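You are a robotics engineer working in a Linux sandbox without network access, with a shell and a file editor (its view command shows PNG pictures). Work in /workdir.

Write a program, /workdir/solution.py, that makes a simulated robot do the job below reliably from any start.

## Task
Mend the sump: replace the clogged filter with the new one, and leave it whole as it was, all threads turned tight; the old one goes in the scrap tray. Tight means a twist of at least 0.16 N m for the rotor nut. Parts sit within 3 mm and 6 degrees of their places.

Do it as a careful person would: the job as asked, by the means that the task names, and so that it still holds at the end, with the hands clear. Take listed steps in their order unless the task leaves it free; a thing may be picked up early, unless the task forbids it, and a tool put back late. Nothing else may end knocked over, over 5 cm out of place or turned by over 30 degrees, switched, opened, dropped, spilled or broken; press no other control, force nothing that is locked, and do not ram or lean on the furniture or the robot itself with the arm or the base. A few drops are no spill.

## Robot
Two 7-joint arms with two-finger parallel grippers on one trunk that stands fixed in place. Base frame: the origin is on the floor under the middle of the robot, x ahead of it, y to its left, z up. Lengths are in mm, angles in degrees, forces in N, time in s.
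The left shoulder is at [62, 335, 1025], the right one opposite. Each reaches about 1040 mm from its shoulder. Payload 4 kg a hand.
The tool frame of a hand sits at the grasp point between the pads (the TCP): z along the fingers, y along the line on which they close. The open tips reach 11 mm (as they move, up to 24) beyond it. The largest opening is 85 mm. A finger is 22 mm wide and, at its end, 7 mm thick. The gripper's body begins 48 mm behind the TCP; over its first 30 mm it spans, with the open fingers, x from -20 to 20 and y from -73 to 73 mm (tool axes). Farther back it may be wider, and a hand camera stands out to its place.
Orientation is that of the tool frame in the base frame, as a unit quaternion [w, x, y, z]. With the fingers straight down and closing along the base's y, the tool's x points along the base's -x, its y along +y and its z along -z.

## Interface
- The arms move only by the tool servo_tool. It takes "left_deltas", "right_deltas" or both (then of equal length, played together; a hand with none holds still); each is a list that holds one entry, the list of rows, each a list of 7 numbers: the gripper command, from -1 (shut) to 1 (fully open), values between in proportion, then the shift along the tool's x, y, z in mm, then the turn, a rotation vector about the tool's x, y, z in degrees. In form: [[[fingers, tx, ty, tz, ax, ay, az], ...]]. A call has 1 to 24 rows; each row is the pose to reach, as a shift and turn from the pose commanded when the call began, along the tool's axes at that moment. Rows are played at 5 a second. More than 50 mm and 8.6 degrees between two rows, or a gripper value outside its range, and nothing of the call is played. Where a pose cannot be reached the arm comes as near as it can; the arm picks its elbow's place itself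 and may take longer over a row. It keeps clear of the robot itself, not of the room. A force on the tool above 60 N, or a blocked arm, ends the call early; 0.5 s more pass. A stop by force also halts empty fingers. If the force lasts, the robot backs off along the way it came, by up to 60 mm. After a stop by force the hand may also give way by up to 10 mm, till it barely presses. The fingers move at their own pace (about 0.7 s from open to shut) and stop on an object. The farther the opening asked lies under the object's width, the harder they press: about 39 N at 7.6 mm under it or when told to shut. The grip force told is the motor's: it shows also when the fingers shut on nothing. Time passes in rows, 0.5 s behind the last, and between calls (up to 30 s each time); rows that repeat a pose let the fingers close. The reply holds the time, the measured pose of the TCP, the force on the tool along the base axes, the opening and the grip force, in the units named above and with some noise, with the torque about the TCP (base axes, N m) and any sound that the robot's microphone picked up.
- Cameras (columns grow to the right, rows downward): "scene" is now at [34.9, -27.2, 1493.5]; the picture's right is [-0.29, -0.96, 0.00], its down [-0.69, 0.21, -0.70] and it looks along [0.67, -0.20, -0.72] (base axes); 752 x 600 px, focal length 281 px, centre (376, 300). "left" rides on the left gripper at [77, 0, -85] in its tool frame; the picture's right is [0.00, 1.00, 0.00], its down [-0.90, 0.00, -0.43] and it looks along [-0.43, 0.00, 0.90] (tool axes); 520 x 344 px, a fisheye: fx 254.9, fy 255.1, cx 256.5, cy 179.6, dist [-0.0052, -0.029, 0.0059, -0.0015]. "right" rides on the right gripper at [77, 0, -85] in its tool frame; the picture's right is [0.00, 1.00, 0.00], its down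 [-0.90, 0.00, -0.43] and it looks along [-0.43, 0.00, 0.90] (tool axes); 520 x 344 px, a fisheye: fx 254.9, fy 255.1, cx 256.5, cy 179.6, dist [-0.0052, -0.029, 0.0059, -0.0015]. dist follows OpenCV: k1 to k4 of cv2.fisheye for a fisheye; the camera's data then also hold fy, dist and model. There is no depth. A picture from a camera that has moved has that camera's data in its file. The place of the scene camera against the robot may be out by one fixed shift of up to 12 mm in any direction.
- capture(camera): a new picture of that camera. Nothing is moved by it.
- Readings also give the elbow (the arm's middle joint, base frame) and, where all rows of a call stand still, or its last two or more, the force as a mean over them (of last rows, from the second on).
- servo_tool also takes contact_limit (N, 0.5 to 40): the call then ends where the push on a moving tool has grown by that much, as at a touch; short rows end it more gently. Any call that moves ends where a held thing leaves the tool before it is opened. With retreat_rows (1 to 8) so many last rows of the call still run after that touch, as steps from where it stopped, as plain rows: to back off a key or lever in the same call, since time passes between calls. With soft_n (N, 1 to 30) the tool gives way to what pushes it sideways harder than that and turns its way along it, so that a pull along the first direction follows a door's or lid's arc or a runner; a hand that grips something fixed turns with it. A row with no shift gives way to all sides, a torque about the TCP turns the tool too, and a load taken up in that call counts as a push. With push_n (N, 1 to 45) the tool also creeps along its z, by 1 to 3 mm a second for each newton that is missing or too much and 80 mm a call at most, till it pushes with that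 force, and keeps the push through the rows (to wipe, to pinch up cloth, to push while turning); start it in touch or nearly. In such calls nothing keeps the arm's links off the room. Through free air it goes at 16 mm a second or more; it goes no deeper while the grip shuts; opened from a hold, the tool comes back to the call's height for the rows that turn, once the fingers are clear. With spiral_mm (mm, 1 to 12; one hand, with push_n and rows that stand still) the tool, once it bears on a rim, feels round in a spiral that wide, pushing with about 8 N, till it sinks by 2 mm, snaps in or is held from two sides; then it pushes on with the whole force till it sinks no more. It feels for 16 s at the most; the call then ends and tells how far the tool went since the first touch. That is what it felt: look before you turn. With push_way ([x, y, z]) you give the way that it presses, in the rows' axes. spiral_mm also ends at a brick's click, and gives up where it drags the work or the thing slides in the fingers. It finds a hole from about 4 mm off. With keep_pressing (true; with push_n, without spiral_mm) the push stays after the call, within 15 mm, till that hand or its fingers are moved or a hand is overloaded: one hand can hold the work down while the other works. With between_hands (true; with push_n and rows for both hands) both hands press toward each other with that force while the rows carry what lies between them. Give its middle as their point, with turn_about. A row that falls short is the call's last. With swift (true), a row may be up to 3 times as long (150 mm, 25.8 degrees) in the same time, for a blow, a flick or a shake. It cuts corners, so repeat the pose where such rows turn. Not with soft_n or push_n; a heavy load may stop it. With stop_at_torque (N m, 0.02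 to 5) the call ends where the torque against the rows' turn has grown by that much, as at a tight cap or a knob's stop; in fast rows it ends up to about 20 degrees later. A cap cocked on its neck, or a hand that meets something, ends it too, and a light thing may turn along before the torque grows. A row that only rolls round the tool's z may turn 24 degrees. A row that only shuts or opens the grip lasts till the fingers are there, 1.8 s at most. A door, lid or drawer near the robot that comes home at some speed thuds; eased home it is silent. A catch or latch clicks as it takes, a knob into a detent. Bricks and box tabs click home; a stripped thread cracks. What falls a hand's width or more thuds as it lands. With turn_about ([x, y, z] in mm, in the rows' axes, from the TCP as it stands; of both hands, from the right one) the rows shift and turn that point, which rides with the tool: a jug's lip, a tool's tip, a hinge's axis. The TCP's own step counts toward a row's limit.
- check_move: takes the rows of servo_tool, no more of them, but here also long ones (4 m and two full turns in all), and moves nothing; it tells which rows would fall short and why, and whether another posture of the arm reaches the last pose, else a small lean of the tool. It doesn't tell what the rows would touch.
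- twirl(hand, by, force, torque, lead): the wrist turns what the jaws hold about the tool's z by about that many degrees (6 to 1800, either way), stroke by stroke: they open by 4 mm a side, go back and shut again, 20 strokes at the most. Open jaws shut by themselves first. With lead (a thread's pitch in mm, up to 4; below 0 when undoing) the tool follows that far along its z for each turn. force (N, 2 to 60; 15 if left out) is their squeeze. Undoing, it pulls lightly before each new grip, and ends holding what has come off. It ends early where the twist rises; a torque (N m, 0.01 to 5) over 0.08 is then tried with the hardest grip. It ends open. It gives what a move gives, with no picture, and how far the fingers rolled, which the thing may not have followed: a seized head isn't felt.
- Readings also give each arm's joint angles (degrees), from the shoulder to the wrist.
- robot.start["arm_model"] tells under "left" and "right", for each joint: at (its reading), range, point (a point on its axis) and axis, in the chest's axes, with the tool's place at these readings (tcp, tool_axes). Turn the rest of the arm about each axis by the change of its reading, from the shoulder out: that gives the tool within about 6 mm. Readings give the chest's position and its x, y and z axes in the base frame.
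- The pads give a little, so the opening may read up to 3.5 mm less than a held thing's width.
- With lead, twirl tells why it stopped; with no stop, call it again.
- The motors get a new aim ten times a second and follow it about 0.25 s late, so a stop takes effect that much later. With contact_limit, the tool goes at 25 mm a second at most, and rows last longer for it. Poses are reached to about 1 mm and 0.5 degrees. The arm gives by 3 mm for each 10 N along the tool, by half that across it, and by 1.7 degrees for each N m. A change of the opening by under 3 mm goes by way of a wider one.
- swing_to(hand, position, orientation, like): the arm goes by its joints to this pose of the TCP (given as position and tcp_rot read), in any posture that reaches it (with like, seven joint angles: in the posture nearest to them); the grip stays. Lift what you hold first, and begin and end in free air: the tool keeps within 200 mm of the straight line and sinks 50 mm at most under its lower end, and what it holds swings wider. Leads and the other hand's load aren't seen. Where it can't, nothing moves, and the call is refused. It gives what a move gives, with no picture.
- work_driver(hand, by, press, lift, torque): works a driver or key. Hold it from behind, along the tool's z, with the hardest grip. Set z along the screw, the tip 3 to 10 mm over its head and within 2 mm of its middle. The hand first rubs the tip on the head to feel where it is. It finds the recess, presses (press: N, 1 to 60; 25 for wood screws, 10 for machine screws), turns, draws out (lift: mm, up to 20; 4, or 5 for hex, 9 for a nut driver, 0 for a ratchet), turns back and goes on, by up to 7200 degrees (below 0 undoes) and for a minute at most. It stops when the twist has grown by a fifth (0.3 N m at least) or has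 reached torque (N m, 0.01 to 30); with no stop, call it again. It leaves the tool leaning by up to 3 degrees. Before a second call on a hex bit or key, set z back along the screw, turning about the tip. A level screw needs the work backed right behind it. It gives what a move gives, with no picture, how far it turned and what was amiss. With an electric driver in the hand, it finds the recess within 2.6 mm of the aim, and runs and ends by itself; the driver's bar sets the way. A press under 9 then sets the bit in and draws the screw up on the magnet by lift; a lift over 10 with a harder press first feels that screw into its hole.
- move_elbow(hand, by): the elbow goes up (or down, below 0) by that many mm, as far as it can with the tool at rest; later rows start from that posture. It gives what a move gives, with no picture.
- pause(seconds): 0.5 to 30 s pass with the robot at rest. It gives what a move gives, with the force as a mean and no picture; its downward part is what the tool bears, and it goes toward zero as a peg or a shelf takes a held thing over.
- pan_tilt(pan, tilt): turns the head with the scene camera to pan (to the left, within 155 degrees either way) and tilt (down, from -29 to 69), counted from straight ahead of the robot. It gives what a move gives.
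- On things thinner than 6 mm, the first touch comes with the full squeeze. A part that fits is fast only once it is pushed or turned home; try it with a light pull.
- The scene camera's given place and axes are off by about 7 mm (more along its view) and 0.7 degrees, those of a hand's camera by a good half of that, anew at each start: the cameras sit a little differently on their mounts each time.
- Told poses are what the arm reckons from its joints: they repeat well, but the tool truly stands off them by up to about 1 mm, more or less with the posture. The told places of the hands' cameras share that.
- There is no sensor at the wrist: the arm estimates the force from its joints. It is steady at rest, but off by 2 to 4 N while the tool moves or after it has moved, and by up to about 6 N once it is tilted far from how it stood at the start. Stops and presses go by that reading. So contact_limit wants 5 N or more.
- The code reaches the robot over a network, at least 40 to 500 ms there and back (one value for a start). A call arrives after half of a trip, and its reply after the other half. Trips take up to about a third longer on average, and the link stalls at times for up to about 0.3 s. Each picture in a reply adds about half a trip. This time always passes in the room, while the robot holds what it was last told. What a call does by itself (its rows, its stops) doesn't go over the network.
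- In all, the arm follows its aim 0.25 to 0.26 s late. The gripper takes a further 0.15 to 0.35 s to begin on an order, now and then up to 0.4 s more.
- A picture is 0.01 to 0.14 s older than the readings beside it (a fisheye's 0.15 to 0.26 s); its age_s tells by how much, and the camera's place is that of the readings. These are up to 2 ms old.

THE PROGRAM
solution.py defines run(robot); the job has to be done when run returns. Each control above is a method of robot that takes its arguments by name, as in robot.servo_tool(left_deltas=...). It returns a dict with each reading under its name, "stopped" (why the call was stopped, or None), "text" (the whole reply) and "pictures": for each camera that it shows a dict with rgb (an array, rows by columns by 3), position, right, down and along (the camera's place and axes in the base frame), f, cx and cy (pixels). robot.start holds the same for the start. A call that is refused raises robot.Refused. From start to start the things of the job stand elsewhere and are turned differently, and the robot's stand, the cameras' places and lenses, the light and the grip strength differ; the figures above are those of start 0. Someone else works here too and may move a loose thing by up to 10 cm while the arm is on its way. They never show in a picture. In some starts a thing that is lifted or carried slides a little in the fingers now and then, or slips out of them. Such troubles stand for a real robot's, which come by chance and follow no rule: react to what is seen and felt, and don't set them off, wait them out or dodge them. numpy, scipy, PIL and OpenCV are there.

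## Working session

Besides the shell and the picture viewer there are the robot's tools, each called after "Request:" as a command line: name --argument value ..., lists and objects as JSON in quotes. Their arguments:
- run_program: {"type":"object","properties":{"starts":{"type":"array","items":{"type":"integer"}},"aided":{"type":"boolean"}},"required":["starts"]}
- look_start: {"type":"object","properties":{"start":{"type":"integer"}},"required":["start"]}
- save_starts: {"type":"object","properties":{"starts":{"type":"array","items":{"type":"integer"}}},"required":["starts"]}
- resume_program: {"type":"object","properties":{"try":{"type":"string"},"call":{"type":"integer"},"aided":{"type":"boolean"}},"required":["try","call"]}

Start 0 reads:
time_s: 0.0
left_position: [540.5, 51.2, 1113.7]
left_tcp_rot: [0.0, 0.0, 1.0, 0.0]
left_force: [0.0, 0.0, 0.0]
left_wrist_torque: [0.0, 0.0, 0.0]
left_width: 85.3
left_finger_force: 0.2
left_joint angles: [22.7, 37.2, -19.5, 43.0, 11.9, 101.2, 143.9]
left_elbow: [295.9, 238.2, 1361.0]
right_position: [450.5, -442.9, 1135.6]
right_tcp_rot: [0.0, 0.0, 1.0, 0.0]
right_force: [0.0, 0.0, 0.0]
right_wrist_torque: [0.0, 0.0, 0.0]
right_width: 85.3
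right_finger_force: 0.0
right_joint angles: [27.1, 18.0, 62.8, 77.1, -16.0, 94.3, -146.7]
right_elbow: [184.9, -275.9, 1423.0]
chest position: [0.1, -0.1, 1024.7]
chest axes: [[1.0, 0.0, 0.0], [0.0, 1.0, 0.0], [0.0, 0.0, 1.0]]
head pan, tilt: [-16.7, 45.7]
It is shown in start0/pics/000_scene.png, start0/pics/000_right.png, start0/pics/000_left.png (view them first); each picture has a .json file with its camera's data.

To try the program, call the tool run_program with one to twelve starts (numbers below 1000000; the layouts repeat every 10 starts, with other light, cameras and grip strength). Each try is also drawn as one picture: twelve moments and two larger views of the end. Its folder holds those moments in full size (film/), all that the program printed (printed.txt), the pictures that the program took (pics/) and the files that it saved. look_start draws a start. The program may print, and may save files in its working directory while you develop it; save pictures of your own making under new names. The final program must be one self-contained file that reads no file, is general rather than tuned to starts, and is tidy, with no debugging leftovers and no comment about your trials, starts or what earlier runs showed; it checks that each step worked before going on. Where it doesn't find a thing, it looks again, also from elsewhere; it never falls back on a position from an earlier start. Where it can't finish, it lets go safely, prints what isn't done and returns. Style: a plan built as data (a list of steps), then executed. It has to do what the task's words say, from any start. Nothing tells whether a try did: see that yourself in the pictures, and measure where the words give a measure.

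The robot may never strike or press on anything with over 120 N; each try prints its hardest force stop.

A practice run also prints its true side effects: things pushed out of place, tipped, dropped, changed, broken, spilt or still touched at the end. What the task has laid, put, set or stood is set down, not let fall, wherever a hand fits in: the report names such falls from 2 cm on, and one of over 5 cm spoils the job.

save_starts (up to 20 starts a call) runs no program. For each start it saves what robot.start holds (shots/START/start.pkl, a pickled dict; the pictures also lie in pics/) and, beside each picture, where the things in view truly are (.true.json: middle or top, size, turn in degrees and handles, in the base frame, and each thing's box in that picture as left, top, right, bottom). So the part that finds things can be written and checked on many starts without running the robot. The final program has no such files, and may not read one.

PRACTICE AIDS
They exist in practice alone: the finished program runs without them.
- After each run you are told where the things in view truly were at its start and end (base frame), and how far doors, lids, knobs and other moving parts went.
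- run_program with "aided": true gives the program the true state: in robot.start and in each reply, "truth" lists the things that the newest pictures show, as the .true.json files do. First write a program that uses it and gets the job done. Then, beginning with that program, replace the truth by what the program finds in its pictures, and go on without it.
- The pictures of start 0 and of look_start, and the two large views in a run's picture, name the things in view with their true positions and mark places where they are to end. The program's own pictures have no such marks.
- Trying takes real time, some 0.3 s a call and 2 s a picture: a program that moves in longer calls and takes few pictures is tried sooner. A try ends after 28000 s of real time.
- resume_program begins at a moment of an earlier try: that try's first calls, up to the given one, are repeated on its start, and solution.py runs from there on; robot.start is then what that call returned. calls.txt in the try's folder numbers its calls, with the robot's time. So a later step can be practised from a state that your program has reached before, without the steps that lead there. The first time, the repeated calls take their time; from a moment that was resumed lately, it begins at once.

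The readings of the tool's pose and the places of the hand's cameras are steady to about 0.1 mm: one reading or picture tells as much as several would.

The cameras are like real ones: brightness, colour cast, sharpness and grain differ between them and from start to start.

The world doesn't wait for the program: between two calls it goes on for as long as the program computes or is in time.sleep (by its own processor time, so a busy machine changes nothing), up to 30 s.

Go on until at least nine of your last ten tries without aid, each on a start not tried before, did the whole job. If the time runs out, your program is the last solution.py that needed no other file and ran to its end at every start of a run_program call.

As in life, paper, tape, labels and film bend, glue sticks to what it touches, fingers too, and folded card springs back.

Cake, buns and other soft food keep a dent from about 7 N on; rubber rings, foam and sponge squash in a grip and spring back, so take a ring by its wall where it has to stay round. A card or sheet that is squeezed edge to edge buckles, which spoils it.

```bash
cd /workdir; ls -laR . | head -50; cat start0/pics/*.json; nproc; free -g; python3 -V
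```

```text
.:
total 16
drwxr-xr-x  4 agent agent 4096 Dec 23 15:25 .
drwxr-xr-x 22 root  root  4096 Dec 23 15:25 ..
drwxr-xr-x  2 agent agent 4096 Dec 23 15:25 pics
drwxr-xr-x  3 agent agent 4096 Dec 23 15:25 start0

./pics:
total 8
drwxr-xr-x 2 agent agent 4096 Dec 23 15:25 .
drwxr-xr-x 4 agent agent 4096 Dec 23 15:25 ..

./start0:
total 12
drwxr-xr-x 3 agent agent 4096 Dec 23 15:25 .
drwxr-xr-x 4 agent agent 4096 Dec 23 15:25 ..
drwxr-xr-x 2 agent agent 4096 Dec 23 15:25 pics

./start0/pics:
total 1004
drwxr-xr-x 2 agent agent   4096 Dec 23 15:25 .
drwxr-xr-x 3 agent agent   4096 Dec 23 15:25 ..
-rw-r--r-- 1 agent agent    266 Jan  1  1970 000_left.json
-rw-r--r-- 1 agent agent 231046 Jan  1  1970 000_left.png
-rw-r--r-- 1 agent agent    272 Jan  1  1970 000_right.json
-rw-r--r-- 1 agent agent 234135 Jan  1  1970 000_right.png
-rw-r--r-- 1 agent agent    195 Jan  1  1970 000_scene.json
-rw-r--r-- 1 agent agent 532686 Jan  1  1970 000_scene.png
{"position": [463.8, 50.1, 1198.5], "right": [-0.0011, 1.0, -0.0], "down": [0.9032, 0.001, 0.4293], "along": [0.4293, 0.0005, -0.9032], "f": 254.9, "cx": 256.5, "cy": 179.6, "fy": 255.1, "dist": [-0.0052, -0.029, 0.0059, -0.0015], "model": "fisheye", "age_s": 0.208}{"position": [373.2, -442.3, 1219.3], "right": [-0.001, 1.0, -0.0008], "down": [0.9027, 0.0013, 0.4304], "along": [0.4304, -0.0004, -0.9027], "f": 254.9, "cx": 256.5, "cy": 179.6, "fy": 255.1, "dist": [-0.0052, -0.029, 0.0059, -0.0015], "model": "fisheye", "age_s": 0.214}{"position": [34.9, -27.2, 1493.5], "right": [-0.287, -0.9579, 0.0], "down": [-0.6851, 0.2053, -0.6989], "along": [0.6695, -0.2006, -0.7152], "f": 281.2, "cx": 376.0, "cy": 300.0, "age_s": 0.107}2
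               total        used        free      shared  buff/cache   available
Mem:               3           0           3           0           0           3
Swap:              0           0           0
Python 3.13.15
```

View /workdir/start0/pics/000_scene.png

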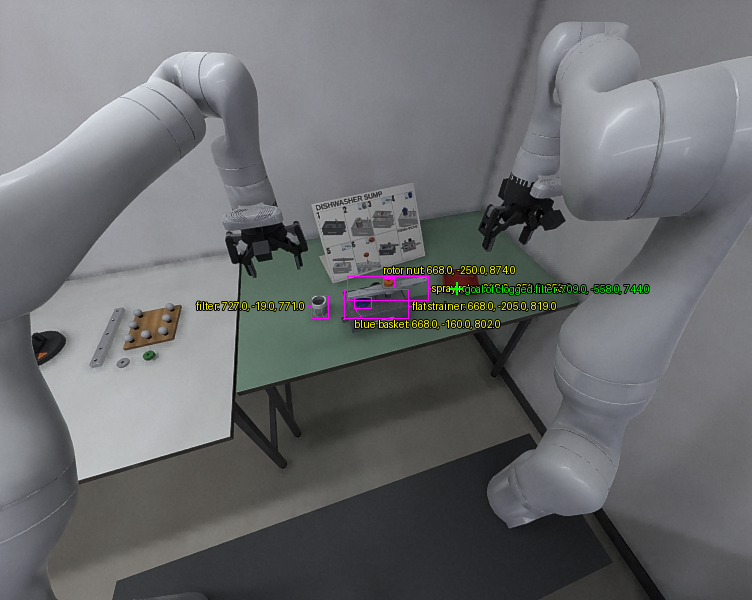

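View /workdir/start0/pics/000_right.png

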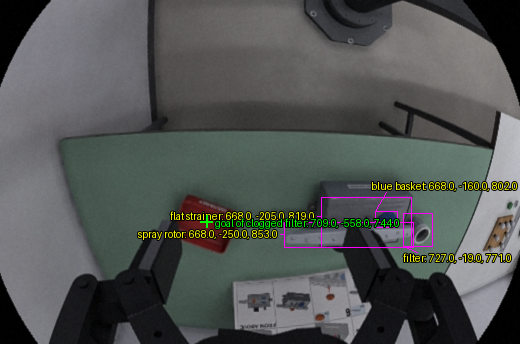

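View /workdir/start0/pics/000_left.png

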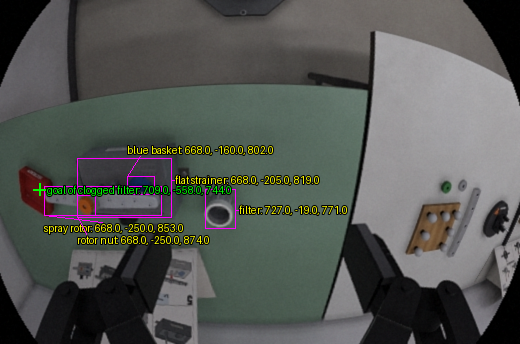

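Request:
save_starts --starts '[0,1,2,3,4,5,6,7,8,9,10,11,12,13,14,15,16,17,18,19]'

```text
shots/0: start.pkl, pics/000_scene.true.json, pics/000_right.true.json, pics/000_left.true.json
shots/1: start.pkl, pics/000_scene.true.json, pics/000_right.true.json, pics/000_left.true.json
shots/2: start.pkl, pics/000_scene.true.json, pics/000_right.true.json, pics/000_left.true.json
shots/3: start.pkl, pics/000_scene.true.json, pics/000_right.true.json, pics/000_left.true.json
shots/4: start.pkl, pics/000_scene.true.json, pics/000_right.true.json, pics/000_left.true.json
shots/5: start.pkl, pics/000_scene.true.json, pics/000_right.true.json, pics/000_left.true.json
shots/6: start.pkl, pics/000_scene.true.json, pics/000_right.true.json, pics/000_left.true.json
shots/7: start.pkl, pics/000_scene.true.json, pics/000_right.true.json, pics/000_left.true.json
shots/8: start.pkl, pics/000_scene.true.json, pics/000_right.true.json, pics/000_left.true.json
shots/9: start.pkl, pics/000_scene.true.json, pics/000_right.true.json, pics/000_left.true.json
shots/10: start.pkl, pics/000_scene.true.json, pics/000_right.true.json, pics/000_left.true.json
shots/11: start.pkl, pics/000_scene.true.json, pics/000_right.true.json, pics/000_left.true.json
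shots/12: start.pkl, pics/000_scene.true.json, pics/000_right.true.json, pics/000_left.true.json
shots/13: start.pkl, pics/000_scene.true.json, pics/000_right.true.json, pics/000_left.true.json
shots/14: start.pkl, pics/000_scene.true.json, pics/000_right.true.json, pics/000_left.true.json
shots/15: start.pkl, pics/000_scene.true.json, pics/000_right.true.json, pics/000_left.true.json
shots/16: start.pkl, pics/000_scene.true.json, pics/000_right.true.json, pics/000_left.true.json
shots/17: start.pkl, pics/000_scene.true.json, pics/000_right.true.json, pics/000_left.true.json
shots/18: start.pkl, pics/000_scene.true.json, pics/000_right.true.json, pics/000_left.true.json
shots/19: start.pkl, pics/000_scene.true.json, pics/000_right.true.json, pics/000_left.true.json
```

```bash
cd /workdir; ls -R shots | head -30; cat shots/0/pics/*.true.json
```

```text
shots:
0
1
10
11
12
13
14
15
16
17
18
19
2
3
4
5
6
7
8
9

shots/0:
pics
start.pkl

shots/0/pics:
000_left.json
000_left.png
000_left.true.json
{"time_s": 0.0, "things": [{"name": "filter", "centre": [727.0, -19.0, 771.0], "size": [52.0, 52.0, 62.0], "yaw": 126.0, "tilt": 0, "foot_top_z": [740.0, 802.0], "box": [205, 189, 235, 228]}, {"name": "flat strainer", "centre": [668.0, -205.0, 819.0], "size": [192.0, 120.0, 21.0], "yaw": -90.0, "tilt": 0, "foot_top_z": [809.0, 830.0], "box": [77, 158, 171, 217]}, {"name": "blue basket", "centre": [668.0, -160.0, 802.0], "size": [54.0, 54.0, 61.0], "yaw": -90.0, "tilt": 0, "foot_top_z": [772.0, 833.0], "box": [127, 176, 154, 194]}, {"name": "spray rotor", "centre": [668.0, -250.0, 853.0], "size": [280.0, 42.0, 22.0], "yaw": -90.0, "tilt": 0, "foot_top_z": [842.0, 864.0], "box": [44, 186, 161, 215]}, {"name": "rotor nut", "centre": [668.0, -250.0, 874.0], "size": [32.0, 32.0, 17.0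], "yaw": -90.0, "tilt": 0, "foot_top_z": [865.0, 882.0], "box": [77, 195, 95, 215]}, {"name": "scrap tray", "top": [709.0, -558.0, 744.0], "size": [120.0, 100.0], "yaw": -113.0}]}{"time_s": 0.0, "things": [{"name": "filter", "centre": [727.0, -19.0, 771.0], "size": [52.0, 52.0, 62.0], "yaw": 126.0, "tilt": 0, "foot_top_z": [740.0, 802.0], "box": [403, 213, 432, 246]}, {"name": "flat strainer", "centre": [668.0, -205.0, 819.0], "size": [192.0, 120.0, 21.0], "yaw": -90.0, "tilt": 0, "foot_top_z": [809.0, 830.0], "box": [321, 197, 411, 247]}, {"name": "blue basket", "centre": [668.0, -160.0, 802.0], "size": [54.0, 54.0, 61.0], "yaw": -90.0, "tilt": 0, "foot_top_z": [772.0, 833.0], "box": [375, 211, 397, 227]}, {"name": "spray rotor", "centre": [668.0, -250.0, 853.0], "size": [280.0, 42.0, 22.0], "yaw": -90.0, "tilt": 0, "foot_top_z": [842.0, 864.0], "box": [284, 222, 413, 247]}, {"name": "rotor nut", "centre": [668.0, -250.0, 874.0], "size": [32.0, 32.0, 17.0], "yaw": -90.0, "tilt": 0, "foot_top_z": [865.0, 882.0]}, {"name": "scrap tray", "top": [709.0, -558.0, 744.0], "size": [120.0, 100.0], "yaw": -113.0}]}{"time_s": 0.0, "things": [{"name": "filter", "centre": [727.0, -19.0, 771.0], "size": [52.0, 52.0, 62.0], "yaw": 126.0, "tilt": 0, "foot_top_z": [740.0, 802.0], "box": [311, 295, 328, 318]}, {"name": "flat strainer", "centre": [668.0, -205.0, 819.0], "size": [192.0, 120.0, 21.0], "yaw": -90.0, "tilt": 0, "foot_top_z": [809.0, 830.0], "box": [344, 289, 408, 318]}, {"name": "blue basket", "centre": [668.0, -160.0, 802.0], "size": [54.0, 54.0, 61.0], "yaw": -90.0, "tilt": 0, "foot_top_z": [772.0, 833.0], "box": [354, 297, 371, 308]}, {"name": "spray rotor", "centre": [668.0, -250.0, 853.0], "size": [280.0, 42.0, 22.0], "yaw": -90.0, "tilt": 0, "foot_top_z": [842.0, 864.0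], "box": [347, 276, 428, 300]}, {"name": "rotor nut", "centre": [668.0, -250.0, 874.0], "size": [32.0, 32.0, 17.0], "yaw": -90.0, "tilt": 0, "foot_top_z": [865.0, 882.0], "box": [383, 278, 394, 287]}, {"name": "scrap tray", "top": [709.0, -558.0, 744.0], "size": [120.0, 100.0], "yaw": -113.0}]}
```

```bash
cd /workdir; cat > dump.py <<'E'
import json,pickle,glob,numpy as np
for s in range(20):
    st=pickle.load(open(f'shots/{s}/start.pkl','rb'))
    th={}
    for f in glob.glob(f'shots/{s}/pics/*.true.json'):
        for t in json.load(open(f))['things']: th[t['name']]=t
    print('== ',s,st['left_position'],st['right_position'],st.get('head pan, tilt'), st['chest position'])
    if s<10 or s==10:
      for n,t in th.items(): print('   ',n,t.get('centre',t.get('top')),t['size'],t['yaw'],t.get('foot_top_z'))
st=pickle.load(open(f'shots/0/start.pkl','rb'))
for k,v in st.items():
    if k!='pictures': print(k,':',v)
E
python3 dump.py
```

```text
==  0 [540.5, 51.2, 1113.7] [450.5, -442.9, 1135.6] [-16.7, 45.7] [0.1, -0.1, 1024.7]
    filter [727.0, -19.0, 771.0] [52.0, 52.0, 62.0] 126.0 [740.0, 802.0]
    flat strainer [668.0, -205.0, 819.0] [192.0, 120.0, 21.0] -90.0 [809.0, 830.0]
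    blue basket [668.0, -160.0, 802.0] [54.0, 54.0, 61.0] -90.0 [772.0, 833.0]
    spray rotor [668.0, -250.0, 853.0] [280.0, 42.0, 22.0] -90.0 [842.0, 864.0]
    rotor nut [668.0, -250.0, 874.0] [32.0, 32.0, 17.0] -90.0 [865.0, 882.0]
    scrap tray [709.0, -558.0, 744.0] [120.0, 100.0] -113.0 None
==  1 [539.9, 62.4, 1116.9] [418.7, -347.2, 1075.5] [-14.9, 46.2] [0.0, 0.1, 1024.9]
    filter [833.0, -106.0, 771.0] [52.0, 52.0, 62.0] 54.0 [740.0, 802.0]
    flat strainer [668.0, -155.0, 819.0] [192.0, 120.0, 21.0] -90.0 [809.0, 830.0]
    blue basket [668.0, -110.0, 802.0] [54.0, 54.0, 61.0] -90.0 [772.0, 833.0]
    spray rotor [668.0, -200.0, 853.0] [280.0, 42.0, 22.0] -90.0 [842.0, 864.0]
    rotor nut [668.0, -200.0, 874.0] [32.0, 32.0, 17.0] -90.0 [865.0, 882.0]
    scrap tray [681.0, -486.0, 757.0] [130.0, 110.0, 35.0] -67.0 [740.0, 775.0]
==  2 [458.7, 33.6, 1142.2] [462.7, -285.0, 1090.0] [-12.5, 43.8] [-0.1, -0.1, 1024.8]
    filter [682.0, 130.0, 771.0] [52.0, 52.0, 62.0] 28.0 [740.0, 802.0]
    flat strainer [668.0, -155.0, 819.0] [192.0, 120.0, 21.0] -90.0 [809.0, 830.0]
    blue basket [668.0, -110.0, 802.0] [54.0, 54.0, 61.0] -90.0 [772.0, 833.0]
    spray rotor [668.0, -200.0, 853.0] [280.0, 42.0, 22.0] -90.0 [842.0, 864.0]
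    rotor nut [668.0, -200.0, 874.0] [32.0, 32.0, 17.0] -90.0 [865.0, 882.0]
    scrap tray [857.0, -569.0, 744.0] [120.0, 100.0] -89.0 None
==  3 [542.1, 40.9, 1093.7] [391.1, -242.3, 1141.9] [-21.4, 46.2] [0.1, -0.2, 1024.8]
    filter [804.0, -56.0, 771.0] [52.0, 52.0, 62.0] -150.0 [740.0, 802.0]
    flat strainer [668.0, -105.0, 819.0] [192.0, 120.0, 21.0] -90.0 [809.0, 830.0]
    blue basket [668.0, -60.0, 802.0] [54.0, 54.0, 61.0] -90.0 [772.0, 833.0]
    spray rotor [668.0, -150.0, 853.0] [280.0, 42.0, 22.0] -90.0 [842.0, 864.0]
    rotor nut [668.0, -150.0, 874.0] [32.0, 32.0, 17.0] -90.0 [865.0, 882.0]
    scrap tray [664.0, -609.0, 744.0] [120.0, 100.0] -114.0 None
==  4 [458.9, 28.6, 1148.6] [421.1, -343.3, 1131.2] [-15.5, 47.3] [-0.1, -0.0, 1024.9]
    filter [589.0, -6.0, 771.0] [52.0, 52.0, 62.0] 44.0 [740.0, 802.0]
    flat strainer [668.0, -205.0, 819.0] [192.0, 120.0, 21.0] -90.0 [809.0, 830.0]
    blue basket [668.0, -160.0, 802.0] [54.0, 54.0, 61.0] -90.0 [772.0, 833.0]
    spray rotor [668.0, -250.0, 853.0] [280.0, 42.0, 22.0] -90.0 [842.0, 864.0]
    rotor nut [668.0, -250.0, 874.0] [32.0, 32.0, 17.0] -90.0 [865.0, 882.0]
    scrap tray [830.0, -566.0, 744.0] [120.0, 100.0] -103.0 None
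==  5 [459.6, 3.6, 1169.0] [359.1, -407.8, 1167.9] [-22.6, 44.4] [0.1, -0.1, 1024.9]
    filter [725.0, 25.0, 771.0] [52.0, 52.0, 62.0] 98.0 [740.0, 802.0]
    flat strainer [668.0, -255.0, 819.0] [192.0, 120.0, 21.0] -90.0 [809.0, 830.0]
    blue basket [668.0, -210.0, 802.0] [54.0, 54.0, 61.0] -90.0 [772.0, 833.0]
    spray rotor [668.0, -300.0, 853.0] [280.0, 42.0, 22.0] -90.0 [842.0, 864.0]
    rotor nut [668.0, -300.0, 874.0] [32.0, 32.0, 17.0] -90.0 [865.0, 882.0]
    scrap tray [702.0, -744.0, 744.0] [120.0, 100.0] -106.0 None
==  6 [543.2, -7.6, 1081.2] [360.8, -285.6, 1151.4] [-21.5, 44.0] [0.1, -0.1, 1024.9]
    filter [715.0, -42.0, 771.0] [52.0, 52.0, 62.0] -14.0 [740.0, 802.0]
    flat strainer [668.0, -205.0, 819.0] [192.0, 120.0, 21.0] -90.0 [809.0, 830.0]
    blue basket [668.0, -160.0, 802.0] [54.0, 54.0, 61.0] -90.0 [772.0, 833.0]
    spray rotor [668.0, -250.0, 853.0] [280.0, 42.0, 22.0] -90.0 [842.0, 864.0]
    rotor nut [668.0, -250.0, 874.0] [32.0, 32.0, 17.0] -90.0 [865.0, 882.0]
    scrap tray [774.0, -703.0, 744.0] [120.0, 100.0] -87.0 None
==  7 [441.4, 127.5, 1093.0] [384.1, -254.0, 1164.3] [-13.5, 54.1] [-0.1, 0.2, 1024.8]
    filter [627.0, 149.0, 771.0] [52.0, 52.0, 62.0] -123.0 [740.0, 802.0]
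    flat strainer [718.0, -155.0, 819.0] [192.0, 120.0, 21.0] -90.0 [809.0, 830.0]
    blue basket [718.0, -110.0, 802.0] [54.0, 54.0, 61.0] -90.0 [772.0, 833.0]
    spray rotor [718.0, -200.0, 853.0] [280.0, 42.0, 22.0] -90.0 [842.0, 864.0]
    rotor nut [718.0, -200.0, 874.0] [32.0, 32.0, 17.0] -90.0 [865.0, 882.0]
    scrap tray [680.0, -504.0, 744.0] [120.0, 100.0] -125.0 None
==  8 [542.8, 24.1, 1070.2] [436.9, -323.6, 1118.1] [-26.0, 44.3] [-0.0, -0.3, 1024.8]
    filter [645.0, 25.0, 771.0] [52.0, 52.0, 62.0] -160.0 [740.0, 802.0]
    flat strainer [668.0, -205.0, 819.0] [192.0, 120.0, 21.0] -90.0 [809.0, 830.0]
    blue basket [668.0, -160.0, 802.0] [54.0, 54.0, 61.0] -90.0 [772.0, 833.0]
    spray rotor [668.0, -250.0, 853.0] [280.0, 42.0, 22.0] -90.0 [842.0, 864.0]
    rotor nut [668.0, -250.0, 874.0] [32.0, 32.0, 17.0] -90.0 [865.0, 882.0]
    scrap tray [731.0, -549.0, 744.0] [120.0, 100.0] -70.0 None
==  9 [459.9, 0.7, 1158.9] [435.9, -325.3, 1108.1] [-16.5, 47.7] [0.1, 0.0, 1024.7]
    filter [606.0, -31.0, 771.0] [52.0, 52.0, 62.0] 163.0 [740.0, 802.0]
    flat strainer [668.0, -205.0, 819.0] [192.0, 120.0, 21.0] -90.0 [809.0, 830.0]
    blue basket [668.0, -160.0, 802.0] [54.0, 54.0, 61.0] -90.0 [772.0, 833.0]
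    spray rotor [668.0, -250.0, 853.0] [280.0, 42.0, 22.0] -90.0 [842.0, 864.0]
    rotor nut [668.0, -250.0, 874.0] [32.0, 32.0, 17.0] -90.0 [865.0, 882.0]
    scrap tray [729.0, -598.0, 744.0] [120.0, 100.0] -76.0 None
==  10 [542.0, 34.6, 1077.2] [443.0, -314.6, 1104.4] [-18.0, 45.5] [-0.0, 0.1, 1024.8]
    filter [727.0, -19.0, 771.0] [52.0, 52.0, 62.0] 126.0 [740.0, 802.0]
    flat strainer [668.0, -205.0, 819.0] [192.0, 120.0, 21.0] -90.0 [809.0, 830.0]
    blue basket [668.0, -160.0, 802.0] [54.0, 54.0, 61.0] -90.0 [772.0, 833.0]
    spray rotor [668.0, -250.0, 853.0] [280.0, 42.0, 22.0] -90.0 [842.0, 864.0]
    rotor nut [668.0, -250.0, 874.0] [32.0, 32.0, 17.0] -90.0 [865.0, 882.0]
    scrap tray [710.0, -558.0, 744.0] [120.0, 100.0] -113.0 None
==  11 [452.5, 79.9, 1098.9] [424.6, -339.3, 1125.1] [-18.6, 45.6] [-0.1, -0.1, 1024.8]
==  12 [444.7, 117.7, 1087.0] [430.8, -331.8, 1072.5] [-11.6, 44.5] [-0.2, -0.0, 1024.8]
==  13 [368.8, 71.4, 1168.1] [459.4, -291.1, 1092.3] [-23.5, 46.1] [-0.0, 0.0, 1024.8]
==  14 [543.4, 3.9, 1102.1] [438.1, -321.5, 1061.2] [-13.6, 48.4] [-0.1, -0.0, 1024.7]
==  15 [460.2, -8.7, 1153.9] [465.8, -485.6, 1072.4] [-20.7, 44.1] [0.0, -0.0, 1024.7]
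==  16 [542.8, 27.3, 1104.0] [388.9, -379.8, 1134.4] [-21.7, 41.7] [0.1, -0.0, 1024.8]
==  17 [447.9, 103.5, 1081.0] [418.2, -347.4, 1140.8] [-2.6, 39.0] [0.0, 0.0, 1024.8]
==  18 [456.8, 52.8, 1168.7] [421.6, -343.2, 1127.8] [-18.7, 47.0] [0.1, -0.1, 1024.8]
==  19 [543.4, 5.7, 1090.8] [394.2, -373.6, 1154.9] [-19.3, 47.0] [0.1, -0.1, 1024.7]
stopped : None
text : time_s: 0.0
left_position: [540.5, 51.2, 1113.7]
left_tcp_rot: [0.0, 0.0, 1.0, 0.0]
left_force: [0.0, 0.0, 0.0]
left_wrist_torque: [0.0, 0.0, 0.0]
left_width: 85.3
left_finger_force: 0.2
left_joint angles: [22.7, 37.2, -19.5, 43.0, 11.9, 101.2, 143.9]
left_elbow: [295.9, 238.2, 1361.0]
right_position: [450.5, -442.9, 1135.6]
right_tcp_rot: [0.0, 0.0, 1.0, 0.0]
right_force: [0.0, 0.0, 0.0]
right_wrist_torque: [0.0, 0.0, 0.0]
right_width: 85.3
right_finger_force: 0.0
right_joint angles: [27.1, 18.0, 62.8, 77.1, -16.0, 94.3, -146.7]
right_elbow: [184.9, -275.9, 1423.0]
chest position: [0.1, -0.1, 1024.7]
chest axes: [[1.0, 0.0, 0.0], [0.0, 1.0, 0.0], [0.0, 0.0, 1.0]]
head pan, tilt: [-16.7, 45.7]
time_s : 0.0
left_position : [540.5, 51.2, 1113.7]
left_tcp_rot : [0.0, 0.0, 1.0, 0.0]
left_force : [0.0, 0.0, 0.0]
left_wrist_torque : [0.0, 0.0, 0.0]
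left_width : 85.3
left_finger_force : 0.2
left_joint angles : [22.7, 37.2, -19.5, 43.0, 11.9, 101.2, 143.9]
left_elbow : [295.9, 238.2, 1361.0]
right_position : [450.5, -442.9, 1135.6]
right_tcp_rot : [0.0, 0.0, 1.0, 0.0]
right_force : [0.0, 0.0, 0.0]
right_wrist_torque : [0.0, 0.0, 0.0]
right_width : 85.3
right_finger_force : 0.0
right_joint angles : [27.1, 18.0, 62.8, 77.1, -16.0, 94.3, -146.7]
right_elbow : [184.9, -275.9, 1423.0]
chest position : [0.1, -0.1, 1024.7]
chest axes : [[1.0, 0.0, 0.0], [0.0, 1.0, 0.0], [0.0, 0.0, 1.0]]
head pan, tilt : [-16.7, 45.7]
arm_model : {'left': {'at': [22.67, 37.23, -19.5, 43.01, 11.86, 101.18, 143.91], 'range': [[-175.0, 175.0], [-126.0, 126.0], [-175.0, 175.0], [2.0, 145.0], [-175.0, 175.0], [-117.0, 117.0], [-175.0, 175.0]], 'point': [[60.0, 330.0, -128.4], [62.1, 335.0, 0.0], [182.0, 291.8, 167.5], [295.5, 237.8, 336.3], [456.9, 112.5, 377.9], [540.8, 51.1, 398.4], [540.6, 51.0, 230.9]], 'axis': [[0.0, 0.0, -1.0], [0.3854, 0.9227, 0.0], [0.5582, -0.2332, 0.7962], [0.6086, 0.7674, -0.2019], [0.7929, -0.5779, 0.1933], [0.5891, 0.8081, -0.0003], [-0.0006, 0.0001, -1.0]], 'slides': [False, False, False, False, False, False, False], 'tcp': [540.5, 51.0, 88.9], 'tool_axes': [[-1.0, 0.0001, 0.0006], [0.0001, 1.0, 0.0001], [-0.0006, 0.0001, -1.0]]}, 'right': {'at': [27.11, 18.0, 62.79, 77.08, -15.99, 94.26, -146.73], 'range': [[-175.0, 175.0], [-126.0, 126.0], [-175.0, 175.0], [2.0, 145.0], [-175.0, 175.0], [-117.0, 117.0], [-175.0, 175.0]], 'point': [[60.0, -330.0, -128.4], [62.5, -334.8, 0.0], [123.2, -310.8, 200.1], [184.6, -276.2, 398.4], [361.8, -385.1, 412.3], [450.3, -442.9, 420.2], [450.4, -442.8, 252.8]], 'axis': [[0.0, 0.0, 1.0], [-0.4557, 0.8901, 0.0], [-0.275, -0.1408, -0.9511], [0.5444, 0.7925, -0.2748], [-0.8339, 0.5469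, -0.0749], [0.5484, 0.8362, -0.0001], [-0.0005, 0.0004, 1.0]], 'slides': [False, False, False, False, False, False, False], 'tcp': [450.5, -442.8, 110.7], 'tool_axes': [[-1.0, -0.0002, -0.0005], [-0.0002, 1.0, -0.0004], [0.0005, -0.0004, -1.0]]}}
```

```bash
cd /workdir; mkdir -p v; python3 -c "
from PIL import Image
ims=[Image.open(f'shots/{s}/pics/000_scene.png').crop((176,150,576,400)) for s in range(10)]
W=Image.new('RGB',(1600,750))
for i,m in enumerate(ims): W.paste(m,((i%4)*400,(i//4)*250))
W.save('v/a.png')
Image.open('shots/0/pics/000_scene.png').crop((290,170,490,350)).resize((1200,1080),Image.BICUBIC).save('v/b.png')
"
```

```text
(no output)
```

View /workdir/v/a.png

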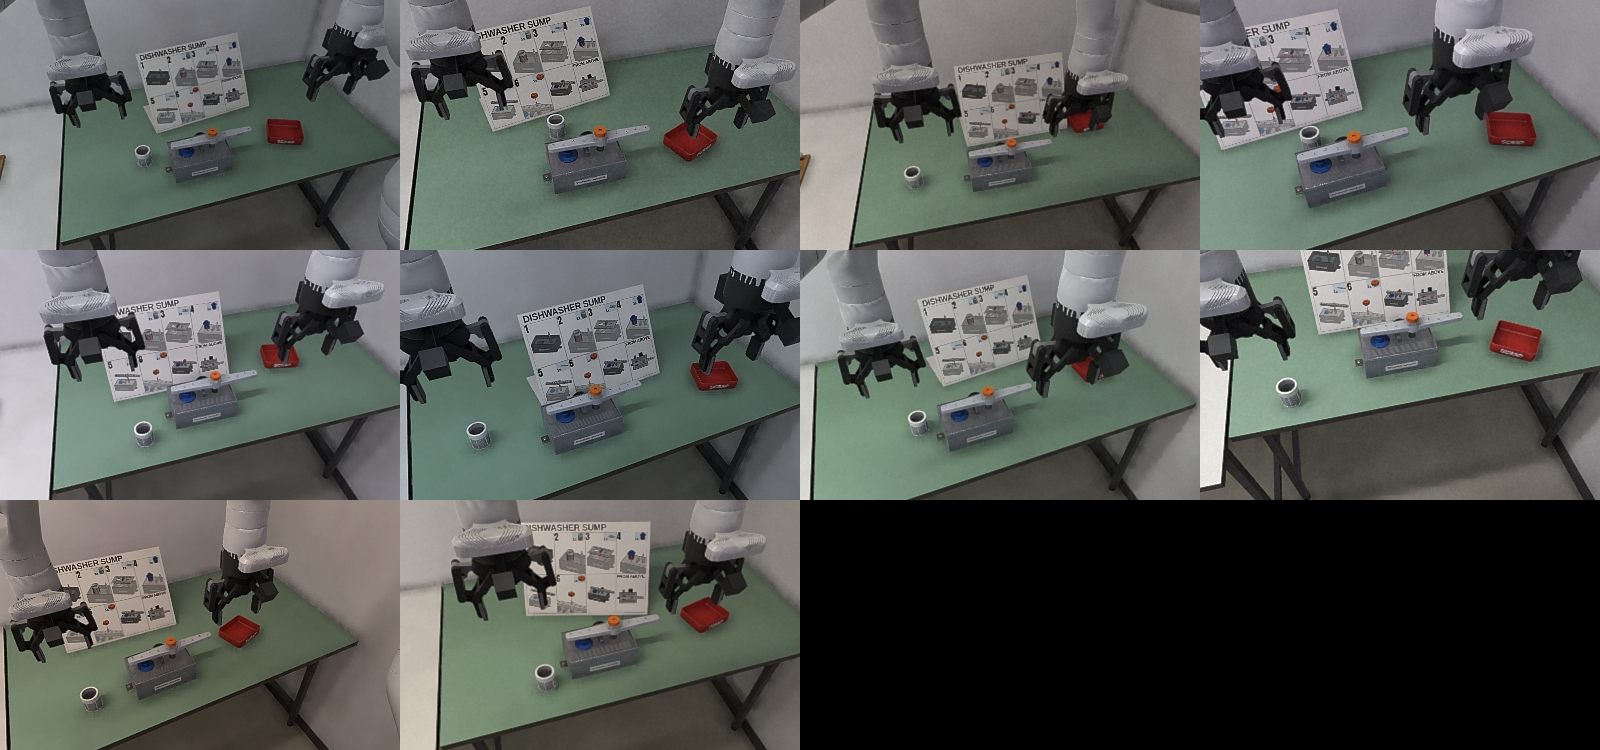

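View /workdir/v/b.png

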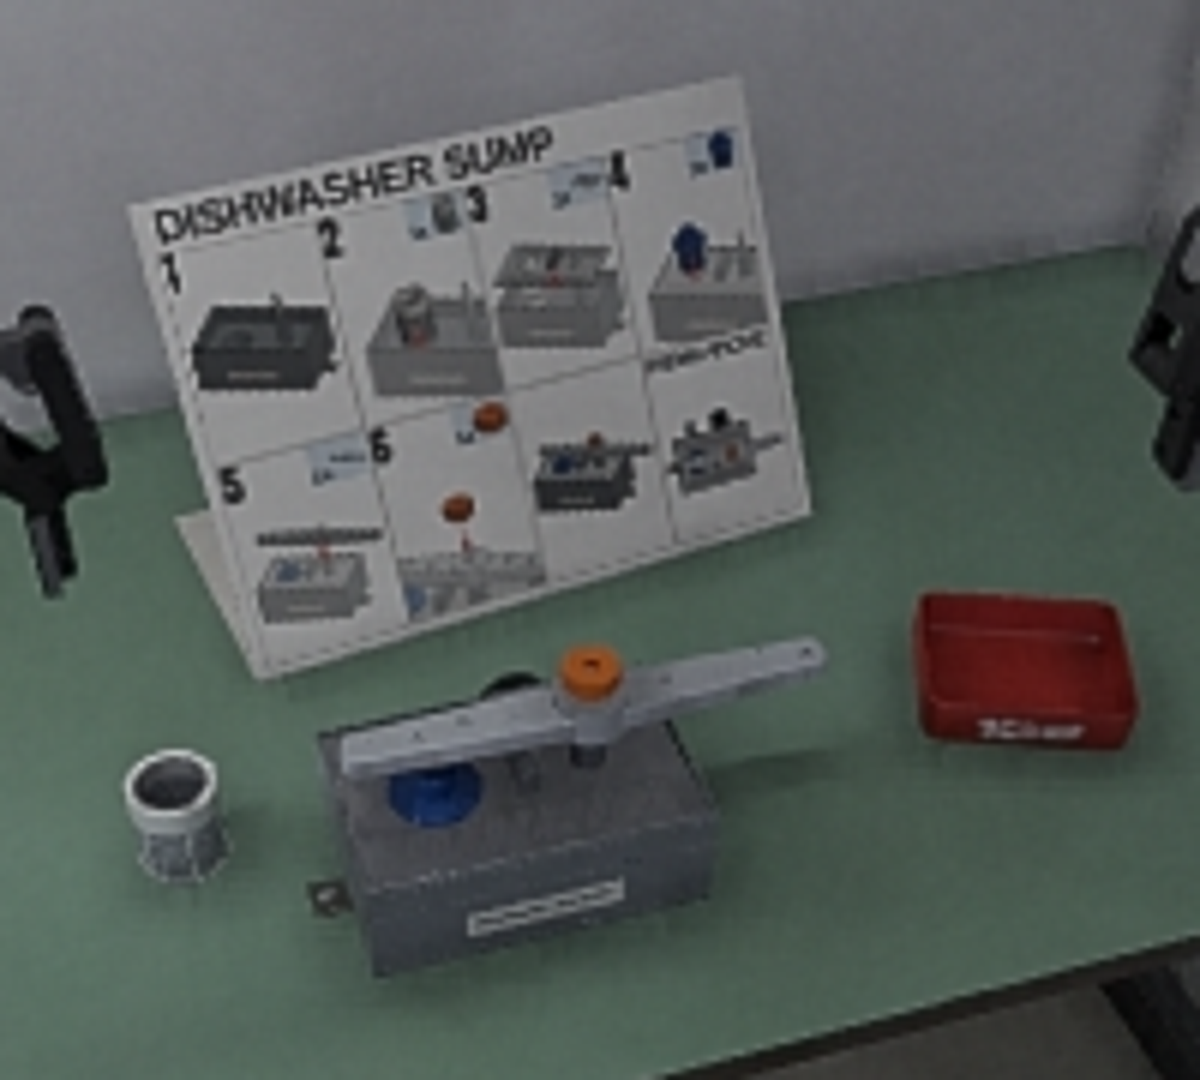

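```bash
cd /workdir; cat > lib0.py <<'E'
import math, pickle
import numpy as np
from scipy.spatial.transform import Rotation as Rot

def quat_to_R(q): return Rot.from_quat([q[1], q[2], q[3], q[0]]).as_matrix()
def R_to_quat(R):
    q = Rot.from_matrix(R).as_quat(); return [float(q[3]), float(q[0]), float(q[1]), float(q[2])]
def Rz(a): return Rot.from_euler('z', a, degrees=True).as_matrix()
def Ry(a): return Rot.from_euler('y', a, degrees=True).as_matrix()
DOWN = np.diag([-1.0, 1.0, -1.0])
def ori(yaw=0.0, lean=0.0):
    return Rz(yaw) @ Ry(-lean) @ DOWN
def grip_cmd(w): return float(np.clip(w / 85.0 * 2 - 1, -1, 1))

class Arm:
    def __init__(s, robot, side):
        s.robot, s.side = robot, side
        s.g = 1.0
        s.take(robot.start); s.sync()
        if s.r[side+'_finger_force']>5: s.g=-1.0
        else: s.g=grip_cmd(s.w)
    def take(s, r):
        s.r = r
        s.p = np.array(r[s.side + '_position'], float); s.R = quat_to_R(r[s.side + '_tcp_rot'])
        s.f = np.array(r[s.side + '_force'], float); s.t = np.array(r[s.side + '_wrist_torque'], float)
        s.w = r[s.side + '_width']; s.q = r[s.side + '_joint angles']
        return r
    def sync(s): s.cp, s.cR = s.p.copy(), s.R.copy()
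    def show(s, tag=''):
        print(tag, 't=%.1f' % s.r['time_s'], s.p, 'cmd', s.cp.round(1), 'rot', (Rot.from_matrix(s.R @ DOWN.T).as_euler('xyz', degrees=True)).round(1), 'F', s.f, 'T', s.t, 'w', s.w, 'ff', s.r[s.side+'_finger_force'], 'q', s.q, 'STOP:' + str(s.r['stopped']) if s.r['stopped'] else '')
    def servo(s, poses, **kw):
        rows = [[float(g)] + [float(v) for v in s.cR.T @ (p - s.cp)] + [float(v) for v in Rot.from_matrix(s.cR.T @ R).as_rotvec(degrees=True)] for p, R, g in poses]
        r = s.take(s.robot.servo_tool(**{s.side + '_deltas': [rows]}, **kw))
        s.g = poses[-1][2]
        if r['stopped'] or 'push_n' in kw or 'soft_n' in kw: s.sync()
        else: s.cp, s.cR = np.array(poses[-1][0], float), poses[-1][1]
        return r
    def move(s, p=None, R=None, g=None, step=40.0, turn=8.0, **kw):
        p = s.cp if p is None else np.array(p, float); R = s.cR if R is None else R; g = s.g if g is None else g
        rv = Rot.from_matrix(s.cR.T @ R).as_rotvec()
        n = max(1, math.ceil(np.linalg.norm(p - s.cp) / step), math.ceil(np.degrees(np.linalg.norm(rv)) / turn))
        p0, R0 = s.cp.copy(), s.cR.copy()
        poses = [(p0 + (p - p0) * k / n, R0 @ Rot.from_rotvec(rv * k / n).as_matrix(), g) for k in range(1, n + 1)]
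        for i in range(0, n, 24):
            r = s.servo(poses[i:i + 24], **kw)
            if r['stopped']: break
        return r
    def grip(s, w):
        return s.servo([(s.cp, s.cR, grip_cmd(w))])
    def snap(s, name=None):
        r = s.robot.capture(camera=s.side); s.take(r)
        pic = r['pictures'][s.side]
        if name: pickle.dump(dict(pic=pic, p=s.p, R=s.R, w=s.w, truth=r.get('truth')), open(name + '.pkl', 'wb'))
        return pic
E
cat > e1.py <<'E'
def run(robot):
    T={t['name']:t for t in robot.start['truth']} if isinstance(robot.start['truth'],list) else robot.start['truth']
    print(T)
    L,A=Arm(robot,'left'),Arm(robot,'right')
    L.move([400,380,1150]); L.show('L'); print(L.r['text']); print(L.r.keys(), L.r['pictures'].keys())
    A.move([668,-205,1000]); A.show(); A.snap('a0'); print(A.r['text'])
    A.move([668,-205,930]); A.show(); A.snap('a1')
    A.move([600,-205,900],ori(0,20)); A.show(); A.snap('a2')
    A.move([600,-205,950],ori(0,20));
    A.move([760,-260,950],ori(0,35)); A.show(); A.snap('a3')
    A.move([760,-160,950],ori(0,35)); A.show(); A.snap('a4')
    A.move([790,-300,930],ori(0,35)); A.show(); A.snap('a5')
    A.move([600,-205,950],ori(0,20));
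    A.move([570,-205,840],ori(0,45)); A.show(); A.snap('a6')
    A.move([570,-160,840],ori(0,45)); A.show(); A.snap('a7')
    A.move([600,-205,1000],ori(0,0));
    A.move([668,-100,950],ori(-60,0)); A.show(); A.snap('a8')
    A.move([668,-300,950],ori(60,0)); A.show(); A.snap('a9')
    robot.capture(camera='scene')
E
cat lib0.py e1.py > solution.py
```

```text
(no output)
```

Request:
run_program --starts '[0]' --aided true

```text
start 0: the program crashed; ended at 6 s after 3 calls; force stops 0; side effects: none; picture: runs/002_start0/film.png
truly, at the start (base frame, mm): filter middle [727.0, -19.0, 771.0], turned 126.0 degrees; flat strainer middle [668.0, -205.0, 819.0], turned -90.0 degrees; blue basket middle [668.0, -160.0, 802.0], turned -90.0 degrees; spray rotor middle [668.0, -250.0, 853.0], turned -90.0 degrees; rotor nut middle [668.0, -250.0, 874.0], turned -90.0 degrees; scrap tray top [709.0, -558.0, 744.0], turned -113.0 degrees
truly, at the end (base frame, mm): filter middle [727.0, -19.0, 771.0], turned 126.0 degrees; flat strainer middle [668.0, -205.0, 819.0], turned -90.0 degrees; blue basket middle [668.0, -160.0, 802.0], turned -90.0 degrees; spray rotor middle [668.0, -250.0, 853.0], turned -90.0 degrees; rotor nut middle [668.0, -250.0, 874.0], turned -90.0 degrees; scrap tray top [709.0, -558.0, 744.0], turned -113.0 degrees; leaflet middle [983.0, -284.0, 873.0], turned -82.0 degrees; scrap tray middle [709.0, -558.0, 757.0], turned -113.0 degrees
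: 0, 'foot_top_z': [865.0, 882.0]}, 'scrap tray': {'name': 'scrap tray', 'top': [709.0, -558.0, 744.0], 'size': [120.0, 100.0], 'yaw': -113.0}}
L t=3.1 [ 400.3  380.1 1149.9] cmd [ 400.  380. 1150.] rot [-0.1 -0.1  0. ] F [-1.7 -1.4  2. ] T [ 0.35 -0.3   0.11] w 85.3 ff 0.1 q [-64.9, 12.7, -70.8, 81.8, 12.0, 93.8, 175.4] 
time_s: 3.1
left_position: [400.3, 380.1, 1149.9]
left_tcp_rot: [0.001, 0.0, 1.0, -0.001]
left_force: [-1.7, -1.4, 2.0]
left_wrist_torque: [0.35, -0.3, 0.11]
left_width: 85.3
left_finger_force: 0.1
left_joint angles: [-64.9, 12.7, -70.8, 81.8, 12.0, 93.8, 175.4]
left_elbow: [87.9, 413.0, 1437.2]
right_position: [450.5, -442.9, 1135.6]
right_tcp_rot: [0.0, 0.0, 1.0, 0.0]
right_force: [-0.3, -0.4, 0.3]
right_wrist_torque: [0.07, -0.03, -0.09]
right_width: 85.3
right_finger_force: 0.0
right_joint angles: [27.1, 18.0, 62.8, 77.0, -16.0, 94.3, -146.7]
right_elbow: [184.9, -275.9, 1423.0]
left joints allow a turn about the tool's z of: [40.0, -360.0]
chest position: [0.1, -0.1, 1024.7]
chest axes: [[1.0, 0.0, 0.0], [0.0, 1.0, 0.0], [0.0, 0.0, 1.0]]
head pan, tilt: [-16.7, 45.7]
dict_keys(['stopped', 'text', 'time_s', 'left_position', 'left_tcp_rot', 'left_force', 'left_wrist_torque', 'left_width', 'left_finger_force', 'left_joint angles', 'left_elbow', 'right_position', 'right_tcp_rot', 'right_force', 'right_wrist_torque', 'right_width', 'right_finger_force', 'right_joint angles', 'right_elbow', "left joints allow a turn about the tool's z of", 'chest position', 'chest axes', 'head pan, tilt', 'truth', 'pictures']) dict_keys([])
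 t=5.5 [ 668.1 -204.9  999.5] cmd [ 668. -205. 1000.] rot [-0.2  0.1 -0.1] F [ 0.8 -1.1  0.8] T [ 0.08  0.28 -0.06] w 85.3 ff 0.1 q [28.0, 51.4, 50.6, 44.9, -37.1, 95.4, -174.9] 
Traceback (most recent call last):
  File "solution.py", line 60, in run
    A.move([668,-205,1000]); A.show(); A.snap('a0'); print(A.r['text'])
                                       ~~~~~~^^^^^^
  File "solution.py", line 51, in snap
    r = s.robot.capture(camera=s.side); s.take(r)
                                        ~~~~~~^^^
  File "solution.py", line 24, in take
    s.p = np.array(r[s.side + '_position'], float); s.R = quat_to_R(r[s.side + '_tcp_rot'])
                   ~^^^^^^^^^^^^^^^^^^^^^^
KeyError: 'right_position'
```

```bash
cd /workdir; sed -i 's/r = s.robot.capture(camera=s.side); s.take(r)/r = s.robot.capture(camera=s.side)/' lib0.py
cat > e1.py <<'E'
def run(robot):
    L,A=Arm(robot,'left'),Arm(robot,'right')
    L.move([400,380,1150]); L.show('L')
    A.move([668,-205,1000]); A.show(); A.snap('a0'); print(robot.capture(camera='scene')['text'])
    A.move([668,-205,930]); A.show(); A.snap('a1')
    A.move([600,-205,900],ori(0,20)); A.show(); A.snap('a2')
    A.move([600,-205,950],ori(0,20));
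    A.move([800,-260,950],ori(0,35)); A.show(); A.snap('a3')
    A.move([860,-200,930],ori(-5,40)); A.show(); A.snap('a4')
    A.move([840,-340,930],ori(5,40)); A.show(); A.snap('a5')
    A.move([600,-205,950],ori(0,20));
    A.move([570,-205,850],ori(0,35)); A.show(); A.snap('a6')
    A.move([570,-160,850],ori(0,35)); A.show(); A.snap('a7')
    A.move([600,-205,1000],ori(0,0));
    A.move([668,-300,950],ori(90,0)); A.show(); A.snap('a8')
    A.move([668,-200,930],ori(179,0)); A.show(); A.snap('a9')
    A.move([668,-120,930],ori(270,0)); A.show(); A.snap('a10')
    robot.capture(camera='scene')
E
cat lib0.py e1.py > solution.py
```

```text
(no output)
```

Request:
run_program --starts '[0]' --aided true

```text
start 0: the program ran to its end; ended at 34 s after 28 calls; force stops 0; side effects: none; picture: runs/003_start0/film.png
truly, at the start (base frame, mm): filter middle [727.0, -19.0, 771.0], turned 126.0 degrees; flat strainer middle [668.0, -205.0, 819.0], turned -90.0 degrees; blue basket middle [668.0, -160.0, 802.0], turned -90.0 degrees; spray rotor middle [668.0, -250.0, 853.0], turned -90.0 degrees; rotor nut middle [668.0, -250.0, 874.0], turned -90.0 degrees; scrap tray top [709.0, -558.0, 744.0], turned -113.0 degrees
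truly, at the end (base frame, mm): filter middle [727.0, -19.0, 771.0], turned 126.0 degrees; flat strainer middle [668.0, -205.0, 819.0], turned -90.0 degrees; blue basket middle [668.0, -160.0, 802.0], turned -90.0 degrees; spray rotor middle [668.0, -250.0, 853.0], turned -90.0 degrees; rotor nut middle [668.0, -250.0, 874.0], turned -90.0 degrees; scrap tray top [709.0, -558.0, 744.0], turned -113.0 degrees; leaflet middle [983.0, -284.0, 873.0], turned -82.0 degrees
L t=3.1 [ 400.3  380.1 1149.9] cmd [ 400.  380. 1150.] rot [-0.1 -0.1  0. ] F [-1.7 -1.4  2. ] T [ 0.35 -0.3   0.11] w 85.3 ff 0.1 q [-64.9, 12.7, -70.8, 81.8, 12.0, 93.8, 175.4] 
 t=5.5 [ 668.1 -204.9  999.5] cmd [ 668. -205. 1000.] rot [-0.2  0.1 -0.1] F [ 0.8 -1.1  0.8] T [ 0.08  0.28 -0.06] w 85.3 ff 0.1 q [28.0, 51.4, 50.6, 44.9, -37.1, 95.4, -174.9] 
taken
 t=7.0 [ 668.  -204.2  929.5] cmd [ 668. -205.  930.] rot [0.1 0.1 0. ] F [ 0.  -1.6 -0.6] T [ 0.38  0.21 -0.21] w 85.3 ff 0.1 q [30.4, 53.5, 49.4, 55.2, -37.9, 84.9, -171.5] 
 t=8.8 [ 599.3 -205.4  900.1] cmd [ 600. -205.  900.] rot [  0.1 -20.    0.2] F [ 1.3 -0.3 -0.9] T [ 0.28  0.11 -0.07] w 85.3 ff 0.1 q [54.8, 42.4, 63.9, 101.4, -53.3, 46.2, -150.2] 
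 t=11.8 [ 800.8 -259.6  949.4] cmd [ 800. -260.  950.] rot [  0.1 -34.7  -0. ] F [-0.1 -0.9 -2.2] T [ 0.22 -0.11 -0.03] w 85.3 ff 0.1 q [34.1, 51.6, 57.3, 73.9, -60.5, 45.2, -148.8] 
 t=13.3 [ 860.5 -200.   930.4] cmd [ 860. -200.  930.] rot [ -0.2 -40.   -4.8] F [-0.8 -2.5 -2. ] T [ 0.26 -0.23  0.08] w 85.3 ff 0.1 q [37.8, 62.0, 62.6, 62.3, -61.4, 42.6, -165.7] 
 t=15.1 [ 839.9 -340.1  930.6] cmd [ 840. -340.  930.] rot [ -0.3 -40.2   5.2] F [-0.3 -1.4 -1.1] T [ 0.14 -0.06 -0.04] w 85.3 ff 0.0 q [20.2, 52.7, 47.8, 73.0, -71.9, 40.2, -126.5] 
 t=19.4 [ 569.5 -204.   849.6] cmd [ 570. -205.  850.] rot [ -0.1 -34.9   0.3] F [-0.8 -1.5 -1.6] T [ 0.33 -0.21  0.07] w 85.3 ff 0.1 q [57.7, 40.6, 53.6, 124.2, -110.4, 20.6, -96.1] 
 t=20.7 [ 570.4 -160.   849.7] cmd [ 570. -160.  850.] rot [ -0.2 -35.    0.2] F [-0.3 -0.4  1.2] T [ 0.04 -0.13 -0.21] w 85.3 ff 0.1 q [59.3, 39.2, 46.4, 120.6, -105.4, 11.9, -105.7] 
 t=27.4 [ 668.5 -299.7  950.1] cmd [ 668. -300.  950.] rot [ 0.1  0.1 90.3] F [ 1.4 -1.2  1. ] T [ 0.14  0.42 -0.2 ] w 85.3 ff 0.0 q [18.7, 48.7, 39.0, 56.2, -28.3, 83.4, -76.6] 
 t=30.7 [ 668.3 -200.   930.1] cmd [ 668. -200.  930.] rot [ 0.000e+00 -1.000e-01  1.792e+02] F [-1.3 -0.3 -0.4] T [ 0.03 -0.25 -0.14] w 85.3 ff 0.0 q [20.1, 48.9, 20.1, 54.0, -15.3, 79.3, -4.5] 
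 t=34.0 [ 668.1 -119.7  930.4] cmd [ 668. -120.  930.] rot [ -0.1  -0.2 -90. ] F [-0.6 -2.2  0.9] T [ 0.33 -0.06 -0.21] w 85.3 ff 0.0 q [19.7, 52.2, 1.9, 45.7, -1.3, 82.3, 71.6]
```

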